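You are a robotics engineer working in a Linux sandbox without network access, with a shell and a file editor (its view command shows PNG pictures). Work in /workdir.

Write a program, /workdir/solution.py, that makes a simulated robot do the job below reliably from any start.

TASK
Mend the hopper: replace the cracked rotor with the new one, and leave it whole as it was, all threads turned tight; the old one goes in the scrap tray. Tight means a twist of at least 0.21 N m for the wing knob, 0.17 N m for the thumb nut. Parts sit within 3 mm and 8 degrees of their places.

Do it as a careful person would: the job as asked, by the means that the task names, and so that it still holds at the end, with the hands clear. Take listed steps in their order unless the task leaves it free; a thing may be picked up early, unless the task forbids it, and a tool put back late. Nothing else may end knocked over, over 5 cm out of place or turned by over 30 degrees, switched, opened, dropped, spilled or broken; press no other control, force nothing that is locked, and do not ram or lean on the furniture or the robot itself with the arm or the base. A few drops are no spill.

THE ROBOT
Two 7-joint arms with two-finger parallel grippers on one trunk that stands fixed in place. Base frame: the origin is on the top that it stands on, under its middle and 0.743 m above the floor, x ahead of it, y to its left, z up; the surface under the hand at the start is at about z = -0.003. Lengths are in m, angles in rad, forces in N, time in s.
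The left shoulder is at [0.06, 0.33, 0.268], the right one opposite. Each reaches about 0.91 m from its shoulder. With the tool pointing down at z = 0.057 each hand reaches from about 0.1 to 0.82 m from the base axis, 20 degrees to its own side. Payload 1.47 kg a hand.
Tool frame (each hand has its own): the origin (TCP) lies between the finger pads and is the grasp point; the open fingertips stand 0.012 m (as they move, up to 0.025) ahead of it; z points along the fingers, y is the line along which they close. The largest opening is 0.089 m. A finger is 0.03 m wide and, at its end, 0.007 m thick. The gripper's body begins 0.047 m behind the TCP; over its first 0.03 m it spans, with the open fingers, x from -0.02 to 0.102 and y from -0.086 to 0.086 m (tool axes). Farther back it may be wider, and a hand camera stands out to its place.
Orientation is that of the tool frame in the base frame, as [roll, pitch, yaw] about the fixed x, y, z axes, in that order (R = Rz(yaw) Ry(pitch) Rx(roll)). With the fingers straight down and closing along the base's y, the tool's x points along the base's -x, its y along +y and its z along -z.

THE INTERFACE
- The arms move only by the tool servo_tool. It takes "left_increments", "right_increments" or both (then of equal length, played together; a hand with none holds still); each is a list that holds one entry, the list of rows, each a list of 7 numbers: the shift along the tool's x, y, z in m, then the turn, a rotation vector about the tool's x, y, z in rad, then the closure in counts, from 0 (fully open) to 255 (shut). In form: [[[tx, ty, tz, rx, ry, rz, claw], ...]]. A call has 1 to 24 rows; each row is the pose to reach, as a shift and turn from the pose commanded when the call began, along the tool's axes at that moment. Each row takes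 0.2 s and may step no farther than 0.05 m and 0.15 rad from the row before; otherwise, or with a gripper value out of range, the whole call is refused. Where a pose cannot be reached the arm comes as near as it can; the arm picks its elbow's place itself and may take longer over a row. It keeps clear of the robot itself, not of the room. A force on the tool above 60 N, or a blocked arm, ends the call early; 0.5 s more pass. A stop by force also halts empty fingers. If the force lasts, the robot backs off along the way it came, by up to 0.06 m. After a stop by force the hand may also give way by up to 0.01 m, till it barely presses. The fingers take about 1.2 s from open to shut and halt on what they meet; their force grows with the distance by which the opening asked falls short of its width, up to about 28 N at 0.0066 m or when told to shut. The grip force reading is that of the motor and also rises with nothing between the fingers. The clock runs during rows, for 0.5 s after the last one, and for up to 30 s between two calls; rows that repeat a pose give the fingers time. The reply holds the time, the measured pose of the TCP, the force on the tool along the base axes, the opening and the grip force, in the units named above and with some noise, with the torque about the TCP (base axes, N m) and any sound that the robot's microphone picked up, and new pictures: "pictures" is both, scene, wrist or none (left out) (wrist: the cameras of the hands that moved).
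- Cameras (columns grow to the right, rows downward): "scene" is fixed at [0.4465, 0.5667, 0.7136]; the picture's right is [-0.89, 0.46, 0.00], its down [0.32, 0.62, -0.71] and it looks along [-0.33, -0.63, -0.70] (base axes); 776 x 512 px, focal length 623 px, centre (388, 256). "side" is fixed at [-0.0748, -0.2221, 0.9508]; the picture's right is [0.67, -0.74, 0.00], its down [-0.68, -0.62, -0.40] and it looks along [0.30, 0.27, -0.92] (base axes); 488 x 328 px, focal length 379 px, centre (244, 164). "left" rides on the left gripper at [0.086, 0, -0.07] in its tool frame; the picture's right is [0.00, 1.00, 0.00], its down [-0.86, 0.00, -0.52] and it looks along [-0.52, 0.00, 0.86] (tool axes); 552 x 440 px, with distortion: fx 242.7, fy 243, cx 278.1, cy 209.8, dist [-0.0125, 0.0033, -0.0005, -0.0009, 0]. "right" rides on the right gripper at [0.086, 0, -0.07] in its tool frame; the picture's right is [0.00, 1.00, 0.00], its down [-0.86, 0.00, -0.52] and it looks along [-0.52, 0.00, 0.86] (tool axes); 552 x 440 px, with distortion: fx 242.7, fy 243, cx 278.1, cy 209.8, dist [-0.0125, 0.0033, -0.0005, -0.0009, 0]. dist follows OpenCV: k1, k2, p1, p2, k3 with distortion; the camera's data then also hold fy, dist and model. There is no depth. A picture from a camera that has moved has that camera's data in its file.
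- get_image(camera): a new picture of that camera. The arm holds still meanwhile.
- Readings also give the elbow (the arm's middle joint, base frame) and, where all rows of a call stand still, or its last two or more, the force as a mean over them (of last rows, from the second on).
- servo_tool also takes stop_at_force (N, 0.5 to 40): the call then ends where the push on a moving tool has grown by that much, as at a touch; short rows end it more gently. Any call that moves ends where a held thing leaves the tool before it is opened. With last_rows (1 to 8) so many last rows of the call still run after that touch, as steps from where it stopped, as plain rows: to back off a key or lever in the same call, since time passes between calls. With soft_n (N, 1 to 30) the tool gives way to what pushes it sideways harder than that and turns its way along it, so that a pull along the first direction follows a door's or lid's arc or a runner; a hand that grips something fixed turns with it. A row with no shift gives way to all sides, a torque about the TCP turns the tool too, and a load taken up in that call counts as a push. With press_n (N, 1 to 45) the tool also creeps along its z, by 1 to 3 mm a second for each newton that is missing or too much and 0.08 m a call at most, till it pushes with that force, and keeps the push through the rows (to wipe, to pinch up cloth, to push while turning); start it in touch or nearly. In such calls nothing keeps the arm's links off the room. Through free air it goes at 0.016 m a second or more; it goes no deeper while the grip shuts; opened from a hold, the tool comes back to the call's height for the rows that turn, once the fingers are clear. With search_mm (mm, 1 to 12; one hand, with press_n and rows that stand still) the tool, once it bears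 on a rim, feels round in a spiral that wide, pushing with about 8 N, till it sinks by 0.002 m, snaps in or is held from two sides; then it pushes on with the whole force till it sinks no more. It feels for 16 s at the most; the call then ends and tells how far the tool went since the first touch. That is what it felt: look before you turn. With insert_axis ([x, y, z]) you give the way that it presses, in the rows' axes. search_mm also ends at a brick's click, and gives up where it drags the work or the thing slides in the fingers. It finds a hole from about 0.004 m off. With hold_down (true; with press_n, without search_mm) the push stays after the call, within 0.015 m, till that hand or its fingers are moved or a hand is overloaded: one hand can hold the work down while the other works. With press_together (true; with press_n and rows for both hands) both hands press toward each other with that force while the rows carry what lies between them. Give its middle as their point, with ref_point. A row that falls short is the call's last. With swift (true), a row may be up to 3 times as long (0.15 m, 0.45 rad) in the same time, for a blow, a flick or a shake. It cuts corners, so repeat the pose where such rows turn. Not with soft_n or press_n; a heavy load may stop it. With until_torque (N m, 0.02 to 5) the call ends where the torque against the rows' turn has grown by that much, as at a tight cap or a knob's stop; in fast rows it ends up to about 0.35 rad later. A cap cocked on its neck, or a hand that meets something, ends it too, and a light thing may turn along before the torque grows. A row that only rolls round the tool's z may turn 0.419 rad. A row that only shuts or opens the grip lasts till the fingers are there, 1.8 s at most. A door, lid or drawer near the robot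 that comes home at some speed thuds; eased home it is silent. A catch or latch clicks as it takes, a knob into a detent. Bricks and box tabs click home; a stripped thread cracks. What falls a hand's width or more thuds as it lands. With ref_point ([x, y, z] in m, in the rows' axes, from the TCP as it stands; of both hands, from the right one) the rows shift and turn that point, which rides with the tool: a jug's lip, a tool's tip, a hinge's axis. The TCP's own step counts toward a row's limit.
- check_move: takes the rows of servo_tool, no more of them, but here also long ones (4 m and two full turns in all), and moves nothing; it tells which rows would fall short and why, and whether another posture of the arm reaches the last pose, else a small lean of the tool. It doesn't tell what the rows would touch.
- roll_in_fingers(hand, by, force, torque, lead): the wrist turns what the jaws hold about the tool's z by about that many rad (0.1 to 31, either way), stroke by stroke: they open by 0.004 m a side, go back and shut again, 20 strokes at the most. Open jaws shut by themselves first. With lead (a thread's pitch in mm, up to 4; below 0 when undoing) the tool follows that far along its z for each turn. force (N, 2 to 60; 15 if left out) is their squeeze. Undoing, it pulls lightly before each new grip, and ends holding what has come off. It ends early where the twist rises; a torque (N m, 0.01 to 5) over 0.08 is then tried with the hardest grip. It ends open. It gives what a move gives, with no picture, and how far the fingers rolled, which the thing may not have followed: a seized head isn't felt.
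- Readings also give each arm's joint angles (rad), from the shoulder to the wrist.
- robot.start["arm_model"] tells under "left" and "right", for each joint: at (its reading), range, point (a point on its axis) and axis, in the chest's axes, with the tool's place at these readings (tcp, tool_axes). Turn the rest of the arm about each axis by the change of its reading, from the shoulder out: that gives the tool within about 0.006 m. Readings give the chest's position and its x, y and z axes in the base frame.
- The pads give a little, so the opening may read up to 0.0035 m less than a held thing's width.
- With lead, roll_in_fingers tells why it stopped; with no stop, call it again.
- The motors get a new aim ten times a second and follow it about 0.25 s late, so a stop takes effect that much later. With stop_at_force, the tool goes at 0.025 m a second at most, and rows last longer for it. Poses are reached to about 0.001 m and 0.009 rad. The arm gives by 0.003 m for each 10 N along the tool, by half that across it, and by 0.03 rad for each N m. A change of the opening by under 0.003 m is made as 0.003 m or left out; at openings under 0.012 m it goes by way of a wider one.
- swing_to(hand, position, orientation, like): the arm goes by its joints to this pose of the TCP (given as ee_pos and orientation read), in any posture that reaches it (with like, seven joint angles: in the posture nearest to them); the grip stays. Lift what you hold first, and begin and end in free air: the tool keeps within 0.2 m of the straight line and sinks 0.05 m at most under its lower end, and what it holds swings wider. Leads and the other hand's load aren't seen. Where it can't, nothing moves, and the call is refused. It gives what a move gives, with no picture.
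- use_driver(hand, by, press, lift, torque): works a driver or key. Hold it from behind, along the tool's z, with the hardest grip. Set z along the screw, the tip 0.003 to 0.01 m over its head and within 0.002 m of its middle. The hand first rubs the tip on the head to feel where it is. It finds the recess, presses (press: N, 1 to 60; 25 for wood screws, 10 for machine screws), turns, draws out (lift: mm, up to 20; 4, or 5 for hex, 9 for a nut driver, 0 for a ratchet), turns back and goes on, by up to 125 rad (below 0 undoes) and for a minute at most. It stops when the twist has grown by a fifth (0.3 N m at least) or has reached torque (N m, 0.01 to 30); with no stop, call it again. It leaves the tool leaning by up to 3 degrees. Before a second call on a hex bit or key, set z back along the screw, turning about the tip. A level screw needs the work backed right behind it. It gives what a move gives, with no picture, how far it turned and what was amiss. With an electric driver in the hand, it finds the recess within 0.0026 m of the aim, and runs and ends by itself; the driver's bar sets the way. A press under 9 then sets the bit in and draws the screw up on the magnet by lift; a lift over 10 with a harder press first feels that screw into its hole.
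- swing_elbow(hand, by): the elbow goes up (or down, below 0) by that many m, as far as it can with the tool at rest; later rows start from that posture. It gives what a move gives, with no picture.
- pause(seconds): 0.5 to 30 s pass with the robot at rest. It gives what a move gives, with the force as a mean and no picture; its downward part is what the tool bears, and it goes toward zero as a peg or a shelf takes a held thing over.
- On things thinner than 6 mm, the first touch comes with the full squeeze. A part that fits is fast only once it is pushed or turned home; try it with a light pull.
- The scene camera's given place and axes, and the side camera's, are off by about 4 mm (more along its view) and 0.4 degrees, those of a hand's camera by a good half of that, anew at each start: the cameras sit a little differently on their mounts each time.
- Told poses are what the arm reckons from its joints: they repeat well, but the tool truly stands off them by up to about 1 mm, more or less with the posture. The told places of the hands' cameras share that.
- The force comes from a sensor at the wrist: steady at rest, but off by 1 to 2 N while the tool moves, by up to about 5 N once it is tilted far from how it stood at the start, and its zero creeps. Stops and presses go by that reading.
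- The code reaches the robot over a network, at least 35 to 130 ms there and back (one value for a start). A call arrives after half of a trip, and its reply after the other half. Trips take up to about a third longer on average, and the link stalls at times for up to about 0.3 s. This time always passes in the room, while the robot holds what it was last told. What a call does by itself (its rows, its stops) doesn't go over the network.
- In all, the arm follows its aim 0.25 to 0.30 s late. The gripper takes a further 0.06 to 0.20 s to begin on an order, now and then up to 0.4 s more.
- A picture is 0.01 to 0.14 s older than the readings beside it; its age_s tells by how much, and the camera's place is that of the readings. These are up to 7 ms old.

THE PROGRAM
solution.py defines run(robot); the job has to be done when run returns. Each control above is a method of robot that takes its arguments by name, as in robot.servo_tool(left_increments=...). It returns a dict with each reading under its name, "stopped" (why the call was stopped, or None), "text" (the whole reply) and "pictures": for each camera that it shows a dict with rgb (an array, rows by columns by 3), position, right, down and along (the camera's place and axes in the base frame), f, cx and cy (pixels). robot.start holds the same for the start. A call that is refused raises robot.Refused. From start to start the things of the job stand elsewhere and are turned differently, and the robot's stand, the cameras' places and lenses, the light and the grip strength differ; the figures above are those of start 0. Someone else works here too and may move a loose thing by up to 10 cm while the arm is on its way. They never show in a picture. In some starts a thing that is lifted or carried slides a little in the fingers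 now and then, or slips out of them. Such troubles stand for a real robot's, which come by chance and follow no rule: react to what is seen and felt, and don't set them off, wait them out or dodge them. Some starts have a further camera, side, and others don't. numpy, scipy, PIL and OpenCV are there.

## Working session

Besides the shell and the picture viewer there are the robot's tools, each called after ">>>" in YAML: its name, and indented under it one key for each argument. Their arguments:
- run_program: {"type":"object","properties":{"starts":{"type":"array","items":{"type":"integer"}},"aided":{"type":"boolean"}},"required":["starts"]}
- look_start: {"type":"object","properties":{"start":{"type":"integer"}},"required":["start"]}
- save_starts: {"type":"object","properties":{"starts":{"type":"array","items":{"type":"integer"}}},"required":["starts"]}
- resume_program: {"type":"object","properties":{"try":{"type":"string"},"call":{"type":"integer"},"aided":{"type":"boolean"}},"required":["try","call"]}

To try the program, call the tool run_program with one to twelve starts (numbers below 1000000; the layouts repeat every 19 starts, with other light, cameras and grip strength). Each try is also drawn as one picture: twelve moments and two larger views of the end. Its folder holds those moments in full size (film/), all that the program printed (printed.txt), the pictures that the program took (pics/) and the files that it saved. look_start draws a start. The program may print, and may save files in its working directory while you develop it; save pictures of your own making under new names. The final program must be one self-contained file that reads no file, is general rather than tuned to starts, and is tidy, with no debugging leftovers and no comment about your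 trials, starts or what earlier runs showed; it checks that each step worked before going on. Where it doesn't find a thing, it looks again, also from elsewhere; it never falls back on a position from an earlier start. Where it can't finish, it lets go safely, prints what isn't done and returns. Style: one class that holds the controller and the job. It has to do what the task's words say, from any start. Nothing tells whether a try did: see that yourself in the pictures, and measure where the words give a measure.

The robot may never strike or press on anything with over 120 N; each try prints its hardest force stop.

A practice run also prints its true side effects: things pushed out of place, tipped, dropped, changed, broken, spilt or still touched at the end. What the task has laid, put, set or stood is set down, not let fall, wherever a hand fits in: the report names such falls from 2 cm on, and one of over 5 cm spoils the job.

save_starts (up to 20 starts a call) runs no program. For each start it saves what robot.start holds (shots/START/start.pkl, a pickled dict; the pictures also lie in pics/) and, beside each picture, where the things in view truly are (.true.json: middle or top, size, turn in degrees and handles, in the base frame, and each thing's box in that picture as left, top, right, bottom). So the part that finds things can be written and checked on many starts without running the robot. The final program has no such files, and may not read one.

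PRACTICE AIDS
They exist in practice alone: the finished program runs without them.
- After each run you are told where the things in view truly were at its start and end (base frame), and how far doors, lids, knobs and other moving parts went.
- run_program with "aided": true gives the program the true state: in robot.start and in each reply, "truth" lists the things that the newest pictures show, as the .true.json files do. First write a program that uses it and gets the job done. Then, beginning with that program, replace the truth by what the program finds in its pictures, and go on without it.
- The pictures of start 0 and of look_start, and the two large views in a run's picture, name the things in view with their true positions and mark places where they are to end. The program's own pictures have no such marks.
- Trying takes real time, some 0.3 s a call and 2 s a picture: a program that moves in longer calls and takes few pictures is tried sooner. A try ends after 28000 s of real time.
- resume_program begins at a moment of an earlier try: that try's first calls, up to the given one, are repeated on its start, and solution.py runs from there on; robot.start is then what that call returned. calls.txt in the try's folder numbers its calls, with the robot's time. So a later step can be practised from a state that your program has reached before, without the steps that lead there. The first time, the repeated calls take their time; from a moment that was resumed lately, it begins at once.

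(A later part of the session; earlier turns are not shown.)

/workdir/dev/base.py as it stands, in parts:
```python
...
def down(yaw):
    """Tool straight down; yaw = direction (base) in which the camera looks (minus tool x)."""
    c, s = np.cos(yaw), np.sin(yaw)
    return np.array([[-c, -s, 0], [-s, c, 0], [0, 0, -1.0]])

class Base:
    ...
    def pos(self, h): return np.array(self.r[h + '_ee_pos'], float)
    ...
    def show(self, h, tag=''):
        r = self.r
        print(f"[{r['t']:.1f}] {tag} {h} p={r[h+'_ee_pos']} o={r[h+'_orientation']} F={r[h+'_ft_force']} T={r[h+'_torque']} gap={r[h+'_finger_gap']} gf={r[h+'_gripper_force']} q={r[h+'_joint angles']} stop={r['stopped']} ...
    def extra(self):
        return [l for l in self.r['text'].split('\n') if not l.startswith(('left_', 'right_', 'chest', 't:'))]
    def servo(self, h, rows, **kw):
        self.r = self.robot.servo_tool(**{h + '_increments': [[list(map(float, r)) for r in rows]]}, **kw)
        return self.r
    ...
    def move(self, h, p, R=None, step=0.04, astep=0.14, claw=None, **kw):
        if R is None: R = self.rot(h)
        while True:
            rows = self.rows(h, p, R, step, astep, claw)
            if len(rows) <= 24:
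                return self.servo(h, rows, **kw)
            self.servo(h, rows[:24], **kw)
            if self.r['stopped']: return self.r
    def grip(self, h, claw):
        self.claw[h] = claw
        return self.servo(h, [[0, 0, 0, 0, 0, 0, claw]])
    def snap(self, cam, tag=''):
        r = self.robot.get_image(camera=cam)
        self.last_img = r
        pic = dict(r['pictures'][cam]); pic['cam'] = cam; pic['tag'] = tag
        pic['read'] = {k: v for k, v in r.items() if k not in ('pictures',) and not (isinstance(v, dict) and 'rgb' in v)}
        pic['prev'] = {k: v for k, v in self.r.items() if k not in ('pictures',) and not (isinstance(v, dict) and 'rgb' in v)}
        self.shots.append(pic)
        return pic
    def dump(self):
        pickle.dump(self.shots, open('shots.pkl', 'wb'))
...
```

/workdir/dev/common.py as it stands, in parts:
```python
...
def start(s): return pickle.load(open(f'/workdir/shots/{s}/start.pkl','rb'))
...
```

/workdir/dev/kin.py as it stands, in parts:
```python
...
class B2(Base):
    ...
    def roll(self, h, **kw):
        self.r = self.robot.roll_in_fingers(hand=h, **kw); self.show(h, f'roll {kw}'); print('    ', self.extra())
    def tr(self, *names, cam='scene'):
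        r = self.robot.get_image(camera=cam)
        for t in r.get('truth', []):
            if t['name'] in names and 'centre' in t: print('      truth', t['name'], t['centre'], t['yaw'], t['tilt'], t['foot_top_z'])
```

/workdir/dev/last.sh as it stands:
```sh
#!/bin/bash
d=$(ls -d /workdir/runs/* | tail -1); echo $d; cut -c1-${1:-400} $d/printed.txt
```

```bash
cd /workdir; dev/last.sh 700 | sed -e 's/ q=\[[^]]*\]//' | grep -v "thumb nut \[0.2, 0.10"
```

```text
/workdir/runs/005_start0
[11.0]  left p=[0.2222, -0.0835, 0.0799] o=[3.14, -0.002, -1.85] F=[0.0, 0.0, -0.2] T=[0.0, 0.0, -0.01] gap=0.0333 gf=0.1 stop=None
[12.3] 186 left p=[0.2222, -0.0835, 0.0798] o=[3.14, -0.002, -1.85] F=[0.1, 0.0, 0.0] T=[0.0, 0.04, 0.0] gap=0.0245 gf=0.3 stop=None
[13.2] 190 left p=[0.2222, -0.0835, 0.0798] o=[3.14, -0.002, -1.85] F=[-0.3, 0.2, 0.1] T=[-0.02, 0.0, 0.0] gap=0.0245 gf=0.1 stop=None
[14.6] 194 left p=[0.2215, -0.083, 0.0799] o=[3.14, -0.002, -1.85] F=[0.0, -0.2, -0.2] T=[0.01, 0.02, 0.03] gap=0.0231 gf=17.4 stop=None
[15.4] 198 left p=[0.2215, -0.083, 0.0799] o=[3.14, -0.002, -1.848] F=[0.1, -0.1, -0.1] T=[0.04, 0.03, 0.04] gap=0.0231 gf=17.5 stop=None
[16.3] 204 left p=[0.2215, -0.083, 0.0799] o=[3.14, -0.002, -1.848] F=[0.1, 0.1, 0.1] T=[0.0, 0.0, 0.0] gap=0.0231 gf=17.6 stop=None
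[17.7] 210 left p=[0.2215, -0.083, 0.0799] o=[3.14, 0.0, -1.848] F=[0.1, 0.0, 0.2] T=[0.07, 0.04, 0.08] gap=0.0231 gf=27.4 stop=None
[18.5] turn left p=[0.2215, -0.0831, 0.0799] o=[3.14, -0.002, -1.841] F=[0.0, 0.0, 0.3] T=[-0.01, -0.02, -0.06] gap=0.0231 gf=27.4 stop=None
[19.4] turn left p=[0.2215, -0.0831, 0.0799] o=[3.14, -0.001, -1.824] F=[0.2, 0.0, 0.1] T=[-0.01, 0.04, -0.02] gap=0.0228 gf=27.1 stop=None
[20.3] turn left p=[0.2215, -0.0832, 0.0798] o=[3.14, -0.002, -1.806] F=[0.1, -0.1, 0.0] T=[-0.02, -0.04, -0.02] gap=0.0228 gf=26.9 stop=None
[21.1] turn left p=[0.2215, -0.083, 0.0798] o=[3.14, -0.004, -1.796] F=[-1.0, -2.6, 0.1] T=[0.0, 0.05, 0.04] gap=0.0228 gf=26.4 stop=None
[22.0] turn left p=[0.2215, -0.0831, 0.0798] o=[-3.142, 0.005, -1.776] F=[-0.2, -0.4, 0.8] T=[-0.01, 0.01, -0.01] gap=0.0228 gf=26.0 stop=None
[22.9] turn left p=[0.2215, -0.083, 0.0798] o=[-3.141, 0.005, -1.763] F=[0.0, -0.1, 0.1] T=[-0.02, -0.03, -0.07] gap=0.0228 gf=26.5 stop=None
[23.8] turn left p=[0.2215, -0.083, 0.0798] o=[-3.141, 0.005, -1.75] F=[0.3, 0.0, 0.1] T=[0.0, 0.01, -0.08] gap=0.0228 gf=27.1 stop=None
[24.6] turn left p=[0.2215, -0.083, 0.0798] o=[3.141, 0.005, -1.733] F=[0.3, -0.1, 0.2] T=[0.03, 0.05, -0.07] gap=0.0224 gf=26.7 stop=None
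[25.4] turn left p=[0.2215, -0.0831, 0.0798] o=[3.141, 0.005, -1.72] F=[0.2, -0.1, 0.3] T=[-0.01, 0.01, -0.11] gap=0.0224 gf=26.5 stop=None
[26.3] turn left p=[0.2215, -0.0831, 0.0798] o=[-3.141, 0.005, -1.7] F=[0.0, 0.1, 0.3] T=[-0.03, 0.01, -0.09] gap=0.0224 gf=26.8 stop=None
      truth hopper base [0.211, 0.012, 0.038] -83.0 0 [-0.003, 0.078]
      truth thumb nut [0.222, -0.083, 0.057] -82.0 0 [0.05, 0.064]
real 33.933696031570435
[27.5] turn left p=[0.2218, -0.083, 0.0799] o=[-3.138, 0.001, -1.049] F=[0.0, 0.0, 0.3] T=[0.02, 0.08, 0.01] gap=0.0224 gf=26.3 stop=None
      truth hopper base [0.211, 0.012, 0.038] -83.0 0 [-0.003, 0.078]
      truth thumb nut [0.222, -0.083, 0.057] -45.0 0 [0.05, 0.064]
[36.6] strokes left p=[0.2218, -0.083, 0.0799] o=[-3.138, 0.003, -1.051] F=[0.5, 0.0, 0.1] T=[0.0, -0.01, 0.01] gap=0.0231 gf=18.0 stop=None
["left joints allow a turn about the tool's z of: [3.316, -2.967]"] real 11.172240734100342
      truth hopper base [0.211, 0.012, 0.038] -83.0 0 [-0.003, 0.078]
      truth thumb nut [0.222, -0.083, 0.058] 93.0 0 [0.051, 0.065]
real pic 0.7482423782348633
[44.6] strokes left p=[0.2221, -0.0832, 0.0802] o=[-3.141, -0.002, -1.049] F=[0.3, 0.2, 0.1] T=[-0.01, 0.02, 0.02] gap=0.0228 gf=17.8 stop=None
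["left joints allow a turn about the tool's z of: [3.316, -2.967]"] real 10.581932306289673
      truth hopper base [0.211, 0.012, 0.038] -83.0 0 [-0.003, 0.078]
      truth thumb nut [0.222, -0.083, 0.058] -134.0 0 [0.051, 0.065]
real pic 0.7951102256774902
[53.2] strokes left p=[0.2216, -0.0827, 0.0806] o=[-3.141, 0.001, -1.051] F=[-2.7, 0.9, 0.8] T=[0.03, 0.04, -0.02] gap=0.0231 gf=18.2 stop=None
["left joints allow a turn about the tool's z of: [3.316, -2.967]"] real 11.178069114685059
      truth hopper base [0.211, 0.012, 0.038] -83.0 0 [-0.003, 0.078]
      truth thumb nut [0.222, -0.083, 0.058] 3.0 0 [0.051, 0.065]
real pic 0.7465922832489014
[61.2] strokes left p=[0.2216, -0.0829, 0.0813] o=[-3.14, 0.003, -1.052] F=[0.0, 0.0, 0.3] T=[0.01, -0.01, 0.02] gap=0.0228 gf=18.4 stop=None
["left joints allow a turn about the tool's z of: [3.316, -2.967]"] real 10.934856653213501
      truth hopper base [0.211, 0.012, 0.038] -83.0 0 [-0.003, 0.078]
      truth thumb nut [0.222, -0.083, 0.059] 138.0 0 [0.052, 0.066]
real pic 0.7619161605834961
```

```bash
cd /workdir; cat > dev/e5.py <<'EOF'
def run(robot):
    b = B2(robot); t0 = time.time(); print(robot.start.keys())
    h = 'left'; Y = np.radians(97); n = np.array([0.222, -0.083, 0.057])
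    b.claw[h] = 200
    tot = 581
    for k in range(16):
        rows = []
        for i in range(3):
            z = -0.00013 * i
            rows += [[0, 0, z, 0, 0, 0, 170], [0, 0, z, 0, 0, 0.41, 170], [0, 0, z, 0, 0, 0.82, 170], [0, 0, z, 0, 0, 0.82, 200],
                     [0, 0, z, 0, 0, 0.41, 200], [0, 0, z, 0, 0, 0, 200]]
        rows += [[0, 0, z - 0.0011, 0, 0, 0, 200]] * 3
        b.servo(h, rows); b.show(h, 'strokes')
        b.tr('thumb nut', cam=h)
        f = b.r[h + '_ft_force'][2]
        if abs(f) < 0.8:
            b.servo(h, [[0, 0, -0.002, 0, 0, 0, 200]] * 3); b.show(h, 'pull')
            if abs(b.r[h + '_ft_force'][2]) < 1.0: break
            b.servo(h, [[0, 0, 0.002, 0, 0, 0, 200]])
        b.servo(h, [[0, 0, 0.001, 0, 0, 0, 200]])
    b.snap(h)
    b.move(h, b.pos(h) + [0, 0, 0.015], step=0.005, stop_at_force=4); b.show(h); b.snap(h); b.tr('thumb nut', cam=h)
    b.dump()
EOF
cat dev/base.py dev/kin.py dev/e5.py > solution.py
```

```text
(no output)
```

>>> resume_program:
  try: "005_start0"
  call: 31
  aided: true

```text
start 0: the program ran to its end; ended at 196 s after 46 calls; force stops 0; side effects: hopper nut1 is still touched; picture: runs/006_start0/film.png
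truly, at the start (base frame, m): hopper base middle [0.211, 0.012, 0.038], turned -83.0 degrees; rotor middle [0.268, 0.227, 0.009], turned -66.0 degrees; hopper bowl middle [0.211, 0.012, 0.082], turned -83.0 degrees; wing knob middle [0.211, 0.012, 0.079], turned -83.0 degrees; thumb nut middle [0.2, 0.106, 0.057], turned -83.0 degrees; thumb nut middle [0.222, -0.083, 0.057], turned -83.0 degrees; cracked rotor middle [0.211, 0.012, 0.058], turned -83.0 degrees; scrap tray top [0.242, -0.232, 0.001], turned -91.0 degrees; leaflet middle [0.48, -0.043, 0.135], turned -94.0 degrees; scrap tray middle [0.242, -0.232, 0.009], turned -91.0 degrees
truly, at the end (base frame, m): hopper base middle [0.211, 0.012, 0.038], turned -83.0 degrees; rotor middle [0.268, 0.227, 0.009], turned -66.0 degrees; hopper bowl middle [0.211, 0.012, 0.082], turned -83.0 degrees; wing knob middle [0.211, 0.012, 0.079], turned -83.0 degrees; thumb nut middle [0.2, 0.106, 0.057], turned -83.0 degrees; thumb nut middle [0.222, -0.083, 0.082], turned 147.0 degrees; cracked rotor middle [0.211, 0.012, 0.058], turned -83.0 degrees; scrap tray top [0.242, -0.232, 0.001], turned -91.0 degrees; scrap tray middle [0.242, -0.232, 0.009], turned -91.0 degrees; leaflet middle [0.48, -0.043, 0.135], turned -94.0 degrees
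0.068]
[145.3] strokes left p=[0.2215, -0.0828, 0.0844] o=[3.141, 0.002, -1.055] F=[0.6, -1.3, -3.0] T=[-0.06, -0.06, 0.01] gap=0.0231 gf=17.4 q=[1.166, 0.141, 0.031, 2.327, -0.005, 0.674, 0.147] stop=None
      truth thumb nut [0.2, 0.106, 0.057] -83.0 0 [0.05, 0.064]
      truth thumb nut [0.222, -0.083, 0.062] -127.0 0 [0.055, 0.069]
[154.1] strokes left p=[0.2217, -0.0829, 0.086] o=[3.14, 0.0, -1.049] F=[0.6, -0.7, -2.6] T=[-0.01, -0.02, 0.01] gap=0.0231 gf=18.4 q=[1.141, 0.138, 0.056, 2.327, -0.01, 0.677, 0.157] stop=None
      truth thumb nut [0.2, 0.106, 0.057] -83.0 0 [0.05, 0.064]
      truth thumb nut [0.222, -0.083, 0.062] -5.0 0 [0.055, 0.069]
[165.0] strokes left p=[0.222, -0.0833, 0.0856] o=[3.142, 0.0, -1.049] F=[0.4, -0.7, -2.7] T=[-0.02, -0.06, 0.01] gap=0.0224 gf=19.2 q=[1.223, 0.14, -0.026, 2.325, 0.007, 0.677, 0.143] stop=None
      truth thumb nut [0.2, 0.106, 0.057] -83.0 0 [0.05, 0.064]
      truth thumb nut [0.222, -0.083, 0.062] 135.0 0 [0.055, 0.069]
[174.2] strokes left p=[0.2219, -0.0832, 0.0857] o=[-3.142, 0.002, -1.049] F=[0.6, -0.3, -2.1] T=[-0.05, -0.05, 0.01] gap=0.0224 gf=18.6 q=[1.203, 0.14, -0.005, 2.323, 0.002, 0.679, 0.147] stop=None
      truth thumb nut [0.2, 0.106, 0.057] -83.0 0 [0.05, 0.064]
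      truth thumb nut [0.222, -0.083, 0.063] -105.0 0 [0.056, 0.07]
[184.1] strokes left p=[0.2217, -0.0829, 0.0863] o=[-3.14, 0.0, -1.051] F=[0.0, -0.8, -2.8] T=[-0.02, -0.07, 0.01] gap=0.0231 gf=17.9 q=[1.178, 0.138, 0.019, 2.325, -0.007, 0.679, 0.154] stop=None
      truth thumb nut [0.2, 0.106, 0.057] -83.0 0 [0.05, 0.064]
      truth thumb nut [0.222, -0.083, 0.063] 27.0 0 [0.056, 0.07]
[192.7] strokes left p=[0.2215, -0.0832, 0.0879] o=[3.141, 0.002, -1.054] F=[-0.3, -0.1, -0.1] T=[0.02, -0.04, -0.01] gap=0.0231 gf=18.3 q=[1.162, 0.136, 0.037, 2.321, -0.007, 0.686, 0.15] stop=None
      truth thumb nut [0.2, 0.106, 0.057] -83.0 0 [0.05, 0.064]
      truth thumb nut [0.221, -0.083, 0.065] 147.0 0 [0.058, 0.072]
[194.1] pull left p=[0.2214, -0.0834, 0.0896] o=[3.141, 0.002, -1.054] F=[-0.3, -0.1, -0.1] T=[0.01, -0.05, -0.01] gap=0.0231 gf=18.4 q=[1.162, 0.131, 0.037, 2.32, -0.007, 0.691, 0.15] stop=None
[195.7]  left p=[0.2222, -0.0831, 0.1052] o=[3.141, 0.002, -1.054] F=[-0.3, 0.3, -0.2] T=[-0.03, -0.05, -0.01] gap=0.0231 gf=17.2 q=[1.159, 0.099, 0.038, 2.307, -0.005, 0.737, 0.147] stop=None
      truth thumb nut [0.2, 0.106, 0.057] -83.0 0 [0.05, 0.064]
      truth thumb nut [0.222, -0.083, 0.082] 147.0 0 [0.075, 0.089]
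```

```bash
cd /workdir; dev/last.sh 700 | sed -e 's/ q=\[[^]]*\]//' | grep -v "thumb nut \[0.2, 0.10"
```

```text
/workdir/runs/006_start0
dict_keys(['stopped', 'text', 't', 'left_ee_pos', 'left_orientation', 'left_ft_force', 'left_torque', 'left_finger_gap', 'left_gripper_force', 'left_joint angles', 'left_elbow', 'right_ee_pos', 'right_orientation', 'right_ft_force', 'right_torque', 'right_finger_gap', 'right_gripper_force', 'right_joint angles', 'right_elbow', "left joints allow a turn about the tool's z of", 'chest position', 'chest axes', 'truth', 'pictures', 'arm_model'])
[69.9] strokes left p=[0.2216, -0.0828, 0.082] o=[-3.141, 0.005, -1.049] F=[-2.2, 0.0, -1.8] T=[0.03, 0.09, 0.01] gap=0.0231 gf=18.3 stop=None
      truth thumb nut [0.222, -0.083, 0.059] -85.0 0 [0.052, 0.066]
[78.5] strokes left p=[0.2218, -0.0833, 0.0818] o=[3.141, 0.002, -1.049] F=[1.0, -0.8, -2.8] T=[0.01, -0.02, 0.01] gap=0.0224 gf=18.5 stop=None
      truth thumb nut [0.222, -0.083, 0.059] 45.0 0 [0.052, 0.066]
[87.8] strokes left p=[0.2215, -0.0827, 0.0822] o=[-3.14, -0.003, -1.053] F=[0.0, -0.2, -1.8] T=[-0.03, 0.06, 0.01] gap=0.0231 gf=18.4 stop=None
      truth thumb nut [0.222, -0.083, 0.06] 175.0 0 [0.053, 0.067]
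[98.6] strokes left p=[0.2218, -0.0833, 0.0837] o=[-3.14, 0.004, -1.052] F=[0.6, -0.8, -2.9] T=[-0.01, -0.01, 0.01] gap=0.0224 gf=18.4 stop=None
      truth thumb nut [0.222, -0.083, 0.06] -46.0 0 [0.053, 0.067]
[108.0] strokes left p=[0.2216, -0.0826, 0.0833] o=[-3.14, 0.004, -1.051] F=[-0.1, -1.1, -2.7] T=[0.0, -0.04, 0.02] gap=0.0224 gf=18.3 stop=None
      truth thumb nut [0.222, -0.083, 0.06] 75.0 0 [0.053, 0.067]
[118.0] strokes left p=[0.2216, -0.0825, 0.0835] o=[-3.141, 0.004, -1.051] F=[-2.5, 0.0, -1.6] T=[0.06, 0.01, 0.0] gap=0.0231 gf=17.8 stop=None
      truth thumb nut [0.222, -0.083, 0.061] -150.0 0 [0.054, 0.068]
[126.4] strokes left p=[0.2217, -0.0831, 0.0839] o=[-3.141, 0.002, -1.051] F=[0.8, -0.8, -2.6] T=[0.01, -0.01, 0.0] gap=0.0224 gf=18.8 stop=None
      truth thumb nut [0.222, -0.083, 0.061] -16.0 0 [0.054, 0.068]
[135.2] strokes left p=[0.2217, -0.0831, 0.084] o=[3.141, 0.002, -1.055] F=[-0.1, -0.8, -1.7] T=[-0.04, -0.03, 0.0] gap=0.0228 gf=17.2 stop=None
      truth thumb nut [0.222, -0.083, 0.061] 107.0 0 [0.054, 0.068]
[145.3] strokes left p=[0.2215, -0.0828, 0.0844] o=[3.141, 0.002, -1.055] F=[0.6, -1.3, -3.0] T=[-0.06, -0.06, 0.01] gap=0.0231 gf=17.4 stop=None
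      truth thumb nut [0.222, -0.083, 0.062] -127.0 0 [0.055, 0.069]
[154.1] strokes left p=[0.2217, -0.0829, 0.086] o=[3.14, 0.0, -1.049] F=[0.6, -0.7, -2.6] T=[-0.01, -0.02, 0.01] gap=0.0231 gf=18.4 stop=None
      truth thumb nut [0.222, -0.083, 0.062] -5.0 0 [0.055, 0.069]
[165.0] strokes left p=[0.222, -0.0833, 0.0856] o=[3.142, 0.0, -1.049] F=[0.4, -0.7, -2.7] T=[-0.02, -0.06, 0.01] gap=0.0224 gf=19.2 stop=None
      truth thumb nut [0.222, -0.083, 0.062] 135.0 0 [0.055, 0.069]
[174.2] strokes left p=[0.2219, -0.0832, 0.0857] o=[-3.142, 0.002, -1.049] F=[0.6, -0.3, -2.1] T=[-0.05, -0.05, 0.01] gap=0.0224 gf=18.6 stop=None
      truth thumb nut [0.222, -0.083, 0.063] -105.0 0 [0.056, 0.07]
[184.1] strokes left p=[0.2217, -0.0829, 0.0863] o=[-3.14, 0.0, -1.051] F=[0.0, -0.8, -2.8] T=[-0.02, -0.07, 0.01] gap=0.0231 gf=17.9 stop=None
      truth thumb nut [0.222, -0.083, 0.063] 27.0 0 [0.056, 0.07]
[192.7] strokes left p=[0.2215, -0.0832, 0.0879] o=[3.141, 0.002, -1.054] F=[-0.3, -0.1, -0.1] T=[0.02, -0.04, -0.01] gap=0.0231 gf=18.3 stop=None
      truth thumb nut [0.221, -0.083, 0.065] 147.0 0 [0.058, 0.072]
[194.1] pull left p=[0.2214, -0.0834, 0.0896] o=[3.141, 0.002, -1.054] F=[-0.3, -0.1, -0.1] T=[0.01, -0.05, -0.01] gap=0.0231 gf=18.4 stop=None
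[195.7]  left p=[0.2222, -0.0831, 0.1052] o=[3.141, 0.002, -1.054] F=[-0.3, 0.3, -0.2] T=[-0.03, -0.05, -0.01] gap=0.0231 gf=17.2 stop=None
      truth thumb nut [0.222, -0.083, 0.082] 147.0 0 [0.075, 0.089]
```

```bash
cd /workdir; tail -5 runs/006_start0/calls.txt; cat > dev/e6.py <<'EOF'
def run(robot):
    b = B2(robot); t0 = time.time()
    h = 'left'; Y = np.radians(97); n = np.array([0.2217, -0.083, 0.057])
    b.claw[h] = 200
    b.move(h, [n[0], n[1], 0.125], down(Y + 0.4)); b.snap(h)
    b.move(h, [n[0], n[1], 0.093], down(Y + 0.4)); b.show(h)
    b.move(h, [n[0], n[1], 0.093], down(Y + 0.4)); b.show(h)
    b.move(h, [n[0], n[1], 0.080], down(Y + 0.4), step=0.001, stop_at_force=2); b.show(h, 'touch'); print(b.extra()); b.tr('thumb nut', cam=h)
    b.servo(h, [[0, 0, 0, 0, 0, 0, 200]] * 3); b.show(h, 'rest')
    b.servo(h, [[0, 0, 0.0002, 0, 0, 0.4, 200], [0, 0, 0.0004, 0, 0, 0.8, 200]]); b.show(h, 'turn'); b.tr('thumb nut', cam=h)
    b.servo(h, [[0, 0, -0.002, 0, 0, 0, 200]] * 3); b.show(h, 'pull'); b.tr('thumb nut', cam=h)
    b.servo(h, [[0, 0, 0.002, 0, 0, 0, 200]] * 3); b.show(h, 'push')
    for k in range(3):
        rows = []
        for i in range(4):
            z = 0.00013 * i
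            rows += [[0, 0, z, 0, 0, -0.01, 172], [0, 0, z, 0, 0, -0.41, 172], [0, 0, z, 0, 0, -0.82, 172], [0, 0, z, 0, 0, -0.81, 200],
                     [0, 0, z, 0, 0, -0.41, 200], [0, 0, z + 0.00013, 0, 0, 0, 200]]
        b.servo(h, rows); b.show(h, 'strokes6')
        b.tr('thumb nut', cam=h)
    for k in range(3):
        rows = []
        for i in range(3):
            z = 0.00013 * i
            rows += [[0, 0, z, 0, 0, -0.005, 172], [0, 0, z, 0, 0, -0.01, 172], [0, 0, z, 0, 0, -0.41, 172], [0, 0, z, 0, 0, -0.82, 172], [0, 0, z, 0, 0, -0.815, 200], [0, 0, z, 0, 0, -0.81, 200],
                     [0, 0, z, 0, 0, -0.41, 200], [0, 0, z + 0.00013, 0, 0, 0, 200]]
        b.servo(h, rows); b.show(h, 'strokes8')
        b.tr('thumb nut', cam=h)
    b.dump()
EOF
cat dev/base.py dev/kin.py dev/e6.py > solution.py
```

```text
73 194.1 s servo_tool
74 194.2 s get_image
75 195.7 s servo_tool
76 195.8 s get_image
77 195.9 s get_image
```

>>> resume_program:
  try: "006_start0"
  call: 77
  aided: true

```text
start 0: the program ran to its end; ended at 240 s after 24 calls; force stops 0; side effects: hopper nut1 is still touched; picture: runs/007_start0/film.png
truly, at the start (base frame, m): hopper base middle [0.211, 0.012, 0.038], turned -83.0 degrees; rotor middle [0.268, 0.227, 0.009], turned -66.0 degrees; hopper bowl middle [0.211, 0.012, 0.082], turned -83.0 degrees; wing knob middle [0.211, 0.012, 0.079], turned -83.0 degrees; thumb nut middle [0.2, 0.106, 0.057], turned -83.0 degrees; thumb nut middle [0.222, -0.083, 0.057], turned -83.0 degrees; cracked rotor middle [0.211, 0.012, 0.058], turned -83.0 degrees; scrap tray top [0.242, -0.232, 0.001], turned -91.0 degrees; leaflet middle [0.48, -0.043, 0.135], turned -94.0 degrees; scrap tray middle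 [0.242, -0.232, 0.009], turned -91.0 degrees
truly, at the end (base frame, m): hopper base middle [0.21, 0.012, 0.038], turned -83.0 degrees; rotor middle [0.268, 0.227, 0.009], turned -66.0 degrees; hopper bowl middle [0.21, 0.012, 0.082], turned -83.0 degrees; wing knob middle [0.21, 0.012, 0.079], turned -83.0 degrees; thumb nut middle [0.2, 0.106, 0.057], turned -83.0 degrees; thumb nut middle [0.221, -0.083, 0.061], turned -32.0 degrees; cracked rotor middle [0.211, 0.012, 0.058], turned -83.0 degrees; scrap tray top [0.242, -0.232, 0.001], turned -91.0 degrees; scrap tray middle [0.242, -0.232, 0.009], turned -91.0 degrees; leaflet middle [0.48, -0.043, 0.135], turned -94.0 degrees
] pull left p=[0.2214, -0.083, 0.086] o=[3.14, -0.004, -1.843] F=[0.4, -1.7, -5.3] T=[-0.03, -0.05, -0.02] gap=0.0231 gf=18.4 q=[1.066, 0.138, 0.129, 2.327, -0.023, 0.677, -0.63] stop=None
      truth thumb nut [0.2, 0.106, 0.057] -83.0 0 [0.05, 0.064]
      truth thumb nut [0.222, -0.083, 0.063] 102.0 0 [0.056, 0.07]
[206.2] push left p=[0.2214, -0.083, 0.0859] o=[3.138, -0.002, -1.843] F=[-0.5, 0.8, -0.2] T=[0.0, -0.02, -0.01] gap=0.0231 gf=17.4 q=[1.066, 0.14, 0.129, 2.327, -0.023, 0.677, -0.63] stop=None
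[211.7] strokes6 left p=[0.2216, -0.0828, 0.0855] o=[3.138, -0.002, -1.85] F=[-0.5, 0.0, 0.4] T=[-0.01, -0.01, 0.0] gap=0.0228 gf=18.4 q=[1.033, 0.141, 0.164, 2.325, -0.03, 0.679, -0.632] stop=None
      truth thumb nut [0.2, 0.106, 0.057] -83.0 0 [0.05, 0.064]
      truth thumb nut [0.221, -0.083, 0.063] -57.0 0 [0.056, 0.07]
[217.3] strokes6 left p=[0.2213, -0.083, 0.0846] o=[3.138, -0.002, -1.846] F=[-0.1, 0.1, -0.1] T=[0.0, 0.01, 0.01] gap=0.0224 gf=17.5 q=[1.004, 0.143, 0.194, 2.325, -0.037, 0.677, -0.623] stop=None
      truth thumb nut [0.2, 0.106, 0.057] -83.0 0 [0.05, 0.064]
      truth thumb nut [0.221, -0.083, 0.062] 148.0 0 [0.055, 0.069]
[222.9] strokes6 left p=[0.2212, -0.0832, 0.0846] o=[3.138, -0.002, -1.848] F=[-0.6, 0.1, -0.1] T=[-0.01, -0.03, -0.02] gap=0.0231 gf=17.6 q=[1.066, 0.143, 0.131, 2.325, -0.024, 0.675, -0.634] stop=None
      truth thumb nut [0.2, 0.106, 0.057] -83.0 0 [0.05, 0.064]
      truth thumb nut [0.221, -0.083, 0.062] -12.0 0 [0.055, 0.069]
[228.5] strokes8 left p=[0.2216, -0.0831, 0.0841] o=[3.137, 0.0, -1.85] F=[-0.5, -0.1, 0.4] T=[0.0, -0.03, -0.02] gap=0.0231 gf=18.3 q=[1.065, 0.145, 0.131, 2.325, -0.024, 0.675, -0.635] stop=None
      truth thumb nut [0.2, 0.106, 0.057] -83.0 0 [0.05, 0.064]
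      truth thumb nut [0.221, -0.083, 0.062] -144.0 0 [0.055, 0.069]
[234.0] strokes8 left p=[0.2217, -0.0828, 0.0841] o=[3.137, -0.002, -1.848] F=[-0.2, 0.2, 0.2] T=[-0.04, -0.02, 0.0] gap=0.0231 gf=17.8 q=[1.063, 0.145, 0.133, 2.327, -0.023, 0.674, -0.635] stop=None
      truth thumb nut [0.2, 0.106, 0.057] -83.0 0 [0.05, 0.064]
      truth thumb nut [0.221, -0.083, 0.061] 96.0 0 [0.054, 0.068]
[239.8] strokes8 left p=[0.2211, -0.0833, 0.0834] o=[3.138, -0.005, -1.848] F=[-0.9, -2.0, -0.1] T=[0.0, -0.01, 0.0] gap=0.0224 gf=18.6 q=[1.047, 0.145, 0.15, 2.328, -0.026, 0.668, -0.632] stop=None
      truth thumb nut [0.2, 0.106, 0.057] -83.0 0 [0.05, 0.064]
      truth thumb nut [0.221, -0.083, 0.061] -32.0 0 [0.054, 0.068]
```

```bash
cd /workdir; dev/last.sh 700 | sed -e 's/ q=\[[^]]*\]//' | grep -v "thumb nut \[0.2, 0.10"
```

```text
/workdir/runs/007_start0
[197.9]  left p=[0.2212, -0.0829, 0.0927] o=[3.142, 0.002, -1.054] F=[-0.1, 0.1, -0.2] T=[-0.01, -0.02, 0.0] gap=0.0231 gf=17.3 stop=None
[198.8]  left p=[0.2222, -0.0829, 0.0933] o=[-3.142, 0.002, -1.045] F=[-0.3, 0.4, 0.0] T=[-0.05, -0.05, -0.01] gap=0.0231 gf=17.9 stop=None
[201.1] touch left p=[0.2216, -0.083, 0.0861] o=[-3.142, 0.002, -1.045] F=[0.0, -0.5, -0.5] T=[-0.03, -0.04, 0.0] gap=0.0231 gf=18.0 stop=stopped in row 8 (left hand): the force on the tool changed by as much as was asked; the commanded pose now lies on the row's line, as far along as the tool got
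["left joints allow a turn about the tool's z of: [3.316, -2.967]", "stopped in row 8 (left hand): the force on the tool changed by as much as was asked; the commanded pose now lies on the row's line, as far along as the tool got"]
      truth thumb nut [0.222, -0.083, 0.063] 148.0 0 [0.056, 0.07]
[202.4] rest left p=[0.2216, -0.083, 0.0861] o=[-3.142, 0.002, -1.045] F=[0.0, -0.6, -0.5] T=[-0.01, -0.05, 0.0] gap=0.0231 gf=18.8 stop=None
[203.5] turn left p=[0.2214, -0.083, 0.0859] o=[3.138, -0.002, -1.847] F=[-0.4, 0.1, 0.4] T=[-0.02, -0.02, -0.02] gap=0.0231 gf=17.7 stop=None
      truth thumb nut [0.222, -0.083, 0.063] 102.0 0 [0.056, 0.07]
[204.9] pull left p=[0.2214, -0.083, 0.086] o=[3.14, -0.004, -1.843] F=[0.4, -1.7, -5.3] T=[-0.03, -0.05, -0.02] gap=0.0231 gf=18.4 stop=None
      truth thumb nut [0.222, -0.083, 0.063] 102.0 0 [0.056, 0.07]
[206.2] push left p=[0.2214, -0.083, 0.0859] o=[3.138, -0.002, -1.843] F=[-0.5, 0.8, -0.2] T=[0.0, -0.02, -0.01] gap=0.0231 gf=17.4 stop=None
[211.7] strokes6 left p=[0.2216, -0.0828, 0.0855] o=[3.138, -0.002, -1.85] F=[-0.5, 0.0, 0.4] T=[-0.01, -0.01, 0.0] gap=0.0228 gf=18.4 stop=None
      truth thumb nut [0.221, -0.083, 0.063] -57.0 0 [0.056, 0.07]
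[217.3] strokes6 left p=[0.2213, -0.083, 0.0846] o=[3.138, -0.002, -1.846] F=[-0.1, 0.1, -0.1] T=[0.0, 0.01, 0.01] gap=0.0224 gf=17.5 stop=None
      truth thumb nut [0.221, -0.083, 0.062] 148.0 0 [0.055, 0.069]
[222.9] strokes6 left p=[0.2212, -0.0832, 0.0846] o=[3.138, -0.002, -1.848] F=[-0.6, 0.1, -0.1] T=[-0.01, -0.03, -0.02] gap=0.0231 gf=17.6 stop=None
      truth thumb nut [0.221, -0.083, 0.062] -12.0 0 [0.055, 0.069]
[228.5] strokes8 left p=[0.2216, -0.0831, 0.0841] o=[3.137, 0.0, -1.85] F=[-0.5, -0.1, 0.4] T=[0.0, -0.03, -0.02] gap=0.0231 gf=18.3 stop=None
      truth thumb nut [0.221, -0.083, 0.062] -144.0 0 [0.055, 0.069]
[234.0] strokes8 left p=[0.2217, -0.0828, 0.0841] o=[3.137, -0.002, -1.848] F=[-0.2, 0.2, 0.2] T=[-0.04, -0.02, 0.0] gap=0.0231 gf=17.8 stop=None
      truth thumb nut [0.221, -0.083, 0.061] 96.0 0 [0.054, 0.068]
[239.8] strokes8 left p=[0.2211, -0.0833, 0.0834] o=[3.138, -0.005, -1.848] F=[-0.9, -2.0, -0.1] T=[0.0, -0.01, 0.0] gap=0.0224 gf=18.6 stop=None
      truth thumb nut [0.221, -0.083, 0.061] -32.0 0 [0.054, 0.068]
```

```bash
cd /workdir; tail -2 runs/007_start0/calls.txt; cat > dev/e7.py <<'EOF'
def run(robot):
    b = B2(robot); t0 = time.time()
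    h = 'left'; Y = np.radians(97); n = np.array([0.2217, -0.083, 0.057])
    b.claw[h] = 200
    for k in range(7):
        rows = []
        for i in range(4):
            z = 0.00011 * i
            rows += [[0, 0, z, 0, 0, -0.01, 172], [0, 0, z, 0, 0, -0.41, 172], [0, 0, z, 0, 0, -0.82, 172], [0, 0, z, 0, 0, -0.81, 200],
                     [0, 0, z, 0, 0, -0.41, 200], [0, 0, z + 0.00011, 0, 0, 0, 200]]
        b.servo(h, rows, until_torque=0.12); b.show(h, 'strokes6')
        if b.r['stopped']: break
    b.tr('thumb nut', 'hopper base', cam=h)
    hits = 0
    for k in range(20):
        b.grip(h, 172)
        b.servo(h, b.rows(h, b.pos(h) - [0, 0, 0.0001], down(Y + 0.4), astep=0.14))
        b.grip(h, 255)
        b.servo(h, [[0, 0, 0, 0, 0, 0.1 * i, 255] for i in range(1, 9)], until_torque=0.12 + 0.08 * hits); b.show(h, 'turn')
        if b.r['stopped']:
            hits += 1
            print(b.extra()[1:])
            b.servo(h, [[0, 0, 0, 0, 0, 0, 255]] * 3); b.show(h, 'rest')
            b.tr('thumb nut', 'hopper base', cam=h)
            if hits == 4: break
        elif hits: 
            b.tr('thumb nut', 'hopper base', cam=h)
            hits += 1
            if hits == 5: break
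    b.grip(h, 172); b.servo(h, b.rows(h, b.pos(h), down(Y - 0.4), astep=0.14)); b.grip(h, 255)
    for k in range(8):
        b.servo(h, [[0, 0, 0, 0, 0, -0.08, 255]]); b.show(h, 'undo');  b.tr('thumb nut', cam=h)
    b.dump()
EOF
cat dev/base.py dev/kin.py dev/e7.py > solution.py
```

```text
100 239.8 s servo_tool
101 239.9 s get_image
```

>>> resume_program:
  try: "007_start0"
  call: 101
  aided: true

```text
start 0: the program ran to its end; ended at 382 s after 86 calls; force stops 0; side effects: hopper nut1 is still touched; picture: runs/008_start0/film.png
truly, at the start (base frame, m): hopper base middle [0.211, 0.012, 0.038], turned -83.0 degrees; rotor middle [0.268, 0.227, 0.009], turned -66.0 degrees; hopper bowl middle [0.211, 0.012, 0.082], turned -83.0 degrees; wing knob middle [0.211, 0.012, 0.079], turned -83.0 degrees; thumb nut middle [0.2, 0.106, 0.057], turned -83.0 degrees; thumb nut middle [0.222, -0.083, 0.057], turned -83.0 degrees; cracked rotor middle [0.211, 0.012, 0.058], turned -83.0 degrees; scrap tray top [0.242, -0.232, 0.001], turned -91.0 degrees; leaflet middle [0.48, -0.043, 0.135], turned -94.0 degrees; scrap tray middle [0.242, -0.232, 0.009], turned -91.0 degrees
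truly, at the end (base frame, m): hopper base middle [0.211, 0.012, 0.038], turned -83.0 degrees; rotor middle [0.268, 0.227, 0.009], turned -66.0 degrees; hopper bowl middle [0.211, 0.012, 0.082], turned -83.0 degrees; wing knob middle [0.211, 0.012, 0.079], turned -83.0 degrees; thumb nut middle [0.2, 0.106, 0.057], turned -83.0 degrees; thumb nut middle [0.222, -0.083, 0.057], turned 2.0 degrees; cracked rotor middle [0.211, 0.012, 0.058], turned -83.0 degrees; scrap tray top [0.242, -0.232, 0.001], turned -91.0 degrees; scrap tray middle [0.242, -0.232, 0.009], turned -91.0 degrees; leaflet middle [0.48, -0.043, 0.135], turned -94.0 degrees
231 gf=27.7 q=[0.944, 0.159, 0.253, 2.33, -0.065, 0.656, -0.529] stop=None
      truth thumb nut [0.2, 0.106, 0.057] -83.0 0 [0.05, 0.064]
      truth thumb nut [0.222, -0.083, 0.057] -12.0 0 [0.05, 0.064]
[376.5] undo left p=[0.2215, -0.0834, 0.0789] o=[3.141, -0.002, -1.693] F=[-0.1, -0.3, 0.1] T=[0.02, -0.07, -0.1] gap=0.0231 gf=28.0 q=[0.951, 0.159, 0.246, 2.33, -0.063, 0.656, -0.449] stop=None
      truth thumb nut [0.2, 0.106, 0.057] -83.0 0 [0.05, 0.064]
      truth thumb nut [0.222, -0.083, 0.057] -12.0 0 [0.05, 0.064]
[377.5] undo left p=[0.2216, -0.0827, 0.0789] o=[3.142, -0.002, -1.616] F=[-1.1, 0.4, 0.4] T=[0.04, -0.05, -0.04] gap=0.0228 gf=27.9 q=[0.956, 0.157, 0.241, 2.332, -0.059, 0.656, -0.374] stop=None
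      truth thumb nut [0.2, 0.106, 0.057] -83.0 0 [0.05, 0.064]
      truth thumb nut [0.222, -0.083, 0.057] -11.0 0 [0.05, 0.064]
[378.4] undo left p=[0.2215, -0.0828, 0.0789] o=[3.141, -0.002, -1.538] F=[-0.5, -0.5, 0.2] T=[0.05, -0.03, -0.1] gap=0.0228 gf=28.0 q=[0.962, 0.157, 0.236, 2.332, -0.059, 0.656, -0.297] stop=None
      truth thumb nut [0.2, 0.106, 0.057] -83.0 0 [0.05, 0.064]
      truth thumb nut [0.222, -0.083, 0.057] -11.0 0 [0.05, 0.064]
[379.4] undo left p=[0.2215, -0.0829, 0.0789] o=[-3.141, -0.001, -1.458] F=[-0.4, -0.2, 0.0] T=[-0.02, 0.01, -0.15] gap=0.0228 gf=28.4 q=[0.969, 0.157, 0.229, 2.332, -0.058, 0.656, -0.218] stop=None
      truth thumb nut [0.2, 0.106, 0.057] -83.0 0 [0.05, 0.064]
      truth thumb nut [0.222, -0.083, 0.057] -11.0 0 [0.05, 0.064]
[380.4] undo left p=[0.2215, -0.0829, 0.0789] o=[3.141, -0.002, -1.381] F=[0.1, 0.2, 0.5] T=[-0.03, 0.03, -0.18] gap=0.0228 gf=27.7 q=[0.974, 0.157, 0.223, 2.332, -0.056, 0.656, -0.141] stop=None
      truth thumb nut [0.2, 0.106, 0.057] -83.0 0 [0.05, 0.064]
      truth thumb nut [0.222, -0.083, 0.057] -7.0 0 [0.05, 0.064]
[381.4] undo left p=[0.2215, -0.0829, 0.0789] o=[-3.141, -0.002, -1.295] F=[-0.3, -0.5, 0.3] T=[0.06, -0.03, -0.17] gap=0.0228 gf=27.6 q=[0.981, 0.157, 0.216, 2.332, -0.056, 0.656, -0.056] stop=None
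      truth thumb nut [0.2, 0.106, 0.057] -83.0 0 [0.05, 0.064]
      truth thumb nut [0.222, -0.083, 0.057] -2.0 0 [0.05, 0.064]
[382.3] undo left p=[0.2215, -0.0829, 0.0789] o=[3.142, -0.002, -1.215] F=[-0.8, -0.2, 0.4] T=[0.08, -0.13, -0.12] gap=0.0228 gf=27.7 q=[0.988, 0.157, 0.211, 2.332, -0.054, 0.656, 0.023] stop=None
      truth thumb nut [0.2, 0.106, 0.057] -83.0 0 [0.05, 0.064]
      truth thumb nut [0.222, -0.083, 0.057] 2.0 0 [0.05, 0.064]
```

```bash
cd /workdir; dev/last.sh 700 | sed -e 's/ q=\[[^]]*\]//' | grep -v "thumb nut \[0.2, 0.10"
```

```text
/workdir/runs/008_start0
[245.4] strokes6 left p=[0.2213, -0.0833, 0.0832] o=[3.138, -0.005, -1.846] F=[-0.5, -0.1, 0.1] T=[0.01, -0.05, -0.02] gap=0.0231 gf=18.2 stop=None
[250.8] strokes6 left p=[0.2213, -0.0832, 0.0824] o=[3.138, -0.004, -1.85] F=[-0.2, 0.0, 0.5] T=[-0.01, -0.02, -0.01] gap=0.0224 gf=17.8 stop=None
[256.3] strokes6 left p=[0.2215, -0.0829, 0.0827] o=[3.14, -0.004, -1.848] F=[0.2, 0.1, 0.0] T=[0.01, -0.05, -0.02] gap=0.0228 gf=17.6 stop=None
[261.8] strokes6 left p=[0.2215, -0.0832, 0.0817] o=[3.137, -0.003, -1.847] F=[0.3, 0.1, 0.0] T=[-0.03, -0.01, -0.01] gap=0.0228 gf=18.0 stop=None
[267.3] strokes6 left p=[0.2215, -0.0833, 0.0812] o=[3.136, -0.003, -1.848] F=[-0.1, -0.3, 0.1] T=[0.02, -0.03, -0.01] gap=0.0231 gf=18.1 stop=None
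[272.7] strokes6 left p=[0.2214, -0.0834, 0.0814] o=[3.14, 0.0, -1.85] F=[0.0, 0.0, 0.2] T=[0.01, -0.02, -0.03] gap=0.0231 gf=17.7 stop=None
[278.2] strokes6 left p=[0.2215, -0.0835, 0.0803] o=[3.14, -0.004, -1.849] F=[-0.7, 0.1, 0.5] T=[0.0, -0.06, -0.01] gap=0.0231 gf=18.2 stop=None
      truth hopper base [0.211, 0.012, 0.038] -83.0 0 [-0.003, 0.078]
      truth thumb nut [0.222, -0.083, 0.058] 10.0 0 [0.051, 0.065]
[284.8] turn left p=[0.2213, -0.0835, 0.0808] o=[-3.14, 0.002, -1.85] F=[-0.2, 0.4, 0.3] T=[-0.02, -0.06, 0.0] gap=0.0228 gf=28.2 stop=None
[291.2] turn left p=[0.2215, -0.0834, 0.0805] o=[3.141, 0.002, -1.846] F=[0.1, 0.0, 0.3] T=[0.03, -0.02, -0.02] gap=0.0231 gf=28.1 stop=None
[298.2] turn left p=[0.2216, -0.0834, 0.0801] o=[3.138, -0.002, -1.852] F=[-0.3, -0.1, 0.3] T=[0.02, 0.01, 0.01] gap=0.0228 gf=27.1 stop=None
[305.4] turn left p=[0.2215, -0.0832, 0.0801] o=[-3.138, 0.0, -1.848] F=[-0.1, 0.2, 0.1] T=[-0.02, -0.02, -0.01] gap=0.0231 gf=28.4 stop=None
[312.6] turn left p=[0.2214, -0.083, 0.0797] o=[-3.138, 0.0, -1.847] F=[-0.4, -0.7, 0.2] T=[0.01, -0.1, -0.02] gap=0.0228 gf=27.5 stop=None
[320.1] turn left p=[0.2214, -0.0832, 0.0797] o=[3.136, -0.002, -1.852] F=[-0.5, 0.3, 0.3] T=[0.0, -0.09, -0.02] gap=0.0231 gf=27.7 stop=None
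[326.7] turn left p=[0.2214, -0.0827, 0.0798] o=[-3.138, -0.002, -1.848] F=[-0.3, 0.0, 0.1] T=[0.0, -0.08, -0.01] gap=0.0231 gf=27.8 stop=None
[333.4] turn left p=[0.2216, -0.0833, 0.0795] o=[3.14, 0.002, -1.85] F=[0.0, 0.0, 0.4] T=[0.0, -0.05, 0.03] gap=0.0228 gf=27.6 stop=None
[339.5] turn left p=[0.2217, -0.0835, 0.0792] o=[3.138, 0.002, -1.395] F=[-0.5, -0.3, 0.5] T=[0.02, -0.08, -0.15] gap=0.0224 gf=28.0 stop=stopped in row 5 (left hand): the torque grew by the amount asked; the commanded pose is now the measured one
['stopped in row 5 (left hand): the torque grew by the amount asked; the commanded pose is now the measured one']
[340.7] rest left p=[0.2217, -0.0835, 0.0792] o=[3.138, 0.002, -1.389] F=[-0.8, 0.0, 0.9] T=[-0.01, -0.01, -0.01] gap=0.0224 gf=28.2 stop=None
      truth hopper base [0.211, 0.012, 0.038] -83.0 0 [-0.003, 0.078]
      truth thumb nut [0.222, -0.083, 0.057] -5.0 0 [0.05, 0.064]
[347.2] turn left p=[0.2215, -0.0832, 0.079] o=[3.14, 0.002, -1.847] F=[-0.7, 0.0, 0.7] T=[0.04, -0.08, 0.08] gap=0.0231 gf=27.8 stop=None
      truth hopper base [0.211, 0.012, 0.038] -83.0 0 [-0.003, 0.078]
      truth thumb nut [0.222, -0.083, 0.057] -10.0 0 [0.05, 0.064]
[354.8] turn left p=[0.2215, -0.083, 0.079] o=[-3.14, -0.003, -1.581] F=[0.0, -0.4, 0.4] T=[0.0, -0.07, 0.0] gap=0.0228 gf=28.0 stop=stopped in row 7 (left hand): the torque grew by the amount asked; the commanded pose is now the measured one
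['stopped in row 7 (left hand): the torque grew by the amount asked; the commanded pose is now the measured one']
[356.0] rest left p=[0.2215, -0.083, 0.079] o=[-3.141, -0.003, -1.578] F=[-0.4, -0.4, 0.6] T=[-0.01, -0.01, 0.1] gap=0.0228 gf=27.8 stop=None
      truth hopper base [0.211, 0.012, 0.038] -83.0 0 [-0.003, 0.078]
      truth thumb nut [0.222, -0.083, 0.057] -11.0 0 [0.05, 0.064]
[363.4] turn left p=[0.2215, -0.0831, 0.0785] o=[-3.14, 0.0, -1.843] F=[-0.7, -0.5, 0.3] T=[0.07, -0.05, 0.1] gap=0.0231 gf=28.0 stop=None
      truth hopper base [0.211, 0.012, 0.038] -83.0 0 [-0.003, 0.078]
      truth thumb nut [0.222, -0.083, 0.057] -11.0 0 [0.05, 0.064]
[371.3] turn left p=[0.2215, -0.083, 0.079] o=[3.142, -0.002, -1.847] F=[-0.6, -0.2, 0.3] T=[0.05, -0.09, 0.11] gap=0.0231 gf=28.1 stop=None
      truth hopper base [0.211, 0.012, 0.038] -83.0 0 [-0.003, 0.078]
      truth thumb nut [0.222, -0.083, 0.057] -12.0 0 [0.05, 0.064]
[375.5] undo left p=[0.2215, -0.0832, 0.079] o=[3.141, -0.002, -1.775] F=[0.4, -0.4, 0.2] T=[0.02, -0.02, -0.14] gap=0.0231 gf=27.7 stop=None
      truth thumb nut [0.222, -0.083, 0.057] -12.0 0 [0.05, 0.064]
[376.5] undo left p=[0.2215, -0.0834, 0.0789] o=[3.141, -0.002, -1.693] F=[-0.1, -0.3, 0.1] T=[0.02, -0.07, -0.1] gap=0.0231 gf=28.0 stop=None
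      truth thumb nut [0.222, -0.083, 0.057] -12.0 0 [0.05, 0.064]
[377.5] undo left p=[0.2216, -0.0827, 0.0789] o=[3.142, -0.002, -1.616] F=[-1.1, 0.4, 0.4] T=[0.04, -0.05, -0.04] gap=0.0228 gf=27.9 stop=None
      truth thumb nut [0.222, -0.083, 0.057] -11.0 0 [0.05, 0.064]
[378.4] undo left p=[0.2215, -0.0828, 0.0789] o=[3.141, -0.002, -1.538] F=[-0.5, -0.5, 0.2] T=[0.05, -0.03, -0.1] gap=0.0228 gf=28.0 stop=None
      truth thumb nut [0.222, -0.083, 0.057] -11.0 0 [0.05, 0.064]
[379.4] undo left p=[0.2215, -0.0829, 0.0789] o=[-3.141, -0.001, -1.458] F=[-0.4, -0.2, 0.0] T=[-0.02, 0.01, -0.15] gap=0.0228 gf=28.4 stop=None
      truth thumb nut [0.222, -0.083, 0.057] -11.0 0 [0.05, 0.064]
[380.4] undo left p=[0.2215, -0.0829, 0.0789] o=[3.141, -0.002, -1.381] F=[0.1, 0.2, 0.5] T=[-0.03, 0.03, -0.18] gap=0.0228 gf=27.7 stop=None
      truth thumb nut [0.222, -0.083, 0.057] -7.0 0 [0.05, 0.064]
[381.4] undo left p=[0.2215, -0.0829, 0.0789] o=[-3.141, -0.002, -1.295] F=[-0.3, -0.5, 0.3] T=[0.06, -0.03, -0.17] gap=0.0228 gf=27.6 stop=None
      truth thumb nut [0.222, -0.083, 0.057] -2.0 0 [0.05, 0.064]
[382.3] undo left p=[0.2215, -0.0829, 0.0789] o=[3.142, -0.002, -1.215] F=[-0.8, -0.2, 0.4] T=[0.08, -0.13, -0.12] gap=0.0228 gf=27.7 stop=None
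      truth thumb nut [0.222, -0.083, 0.057] 2.0 0 [0.05, 0.064]
```

```bash
cd /workdir; grep -n "37[0-5]\.[0-9] s" runs/008_start0/calls.txt; cat > dev/e8.py <<'EOF'
def run(robot):
    b = B2(robot); t0 = time.time()
    h = 'left'; Y = np.radians(97); P = b.pos(h)
    still = lambda n=3: b.servo(h, [[0, 0, 0, 0, 0, 0, b.claw[h]]] * n)
    def back(y=0.4, z=None):
        b.grip(h, 172); b.servo(h, b.rows(h, P if z is None else [P[0], P[1], z], down(Y + y), astep=0.14 if z else 0.14))
    for goal in (0.2, 0.24, 0.28, 0.32):
        back(); b.grip(h, 255); still(); base = b.r[h + '_torque'][2]
        b.servo(h, [[0, 0, 0, 0, 0, 0.1 * i, 255] for i in range(1, 9)], until_torque=goal - base); b.show(h, f'goal {goal} base {base}')
        b.tr('thumb nut', cam=h)
    back(); b.grip(h, 255)
    for k in range(14):
        b.servo(h, [[0, 0, 0, 0, 0, 0.04, 255]]); print(b.r[h + '_torque'], b.r[h + '_finger_gap'], b.r[h + '_gripper_force'])
    back()
    b.roll(h, by=0.6, torque=0.3, lead=1.0); b.tr('thumb nut', cam=h)
    b.grip(h, 172); b.move(h, b.pos(h) + [0, 0, 0.02]); b.move(h, P + [0, 0, 0.02], down(Y + 0.4)); b.grip(h, 222); b.show(h)
    b.move(h, P + [0, 0, 0.005], step=0.002, stop_at_force=3); b.show(h, 'touch'); b.snap(h)
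    b.servo(h, [[0, 0, 0, 0, 0, 0, 222]] * 8, press_n=40); b.show(h, 'press')
    b.servo(h, [[0, 0, 0, 0, 0, 0.05 * i, 222] for i in range(1, 15)], press_n=40); b.show(h, 'press turn'); print(b.extra())
    b.tr('thumb nut', 'hopper base', cam=h)
    b.dump()
EOF
cat dev/base.py dev/kin.py dev/e8.py > solution.py
```

```text
167:167 371.3 s servo_tool
168:168 371.4 s get_image
169:169 372.5 s servo_tool
170:170 373.4 s servo_tool
171:171 374.6 s servo_tool
172:172 375.5 s servo_tool
173:173 375.6 s get_image
```

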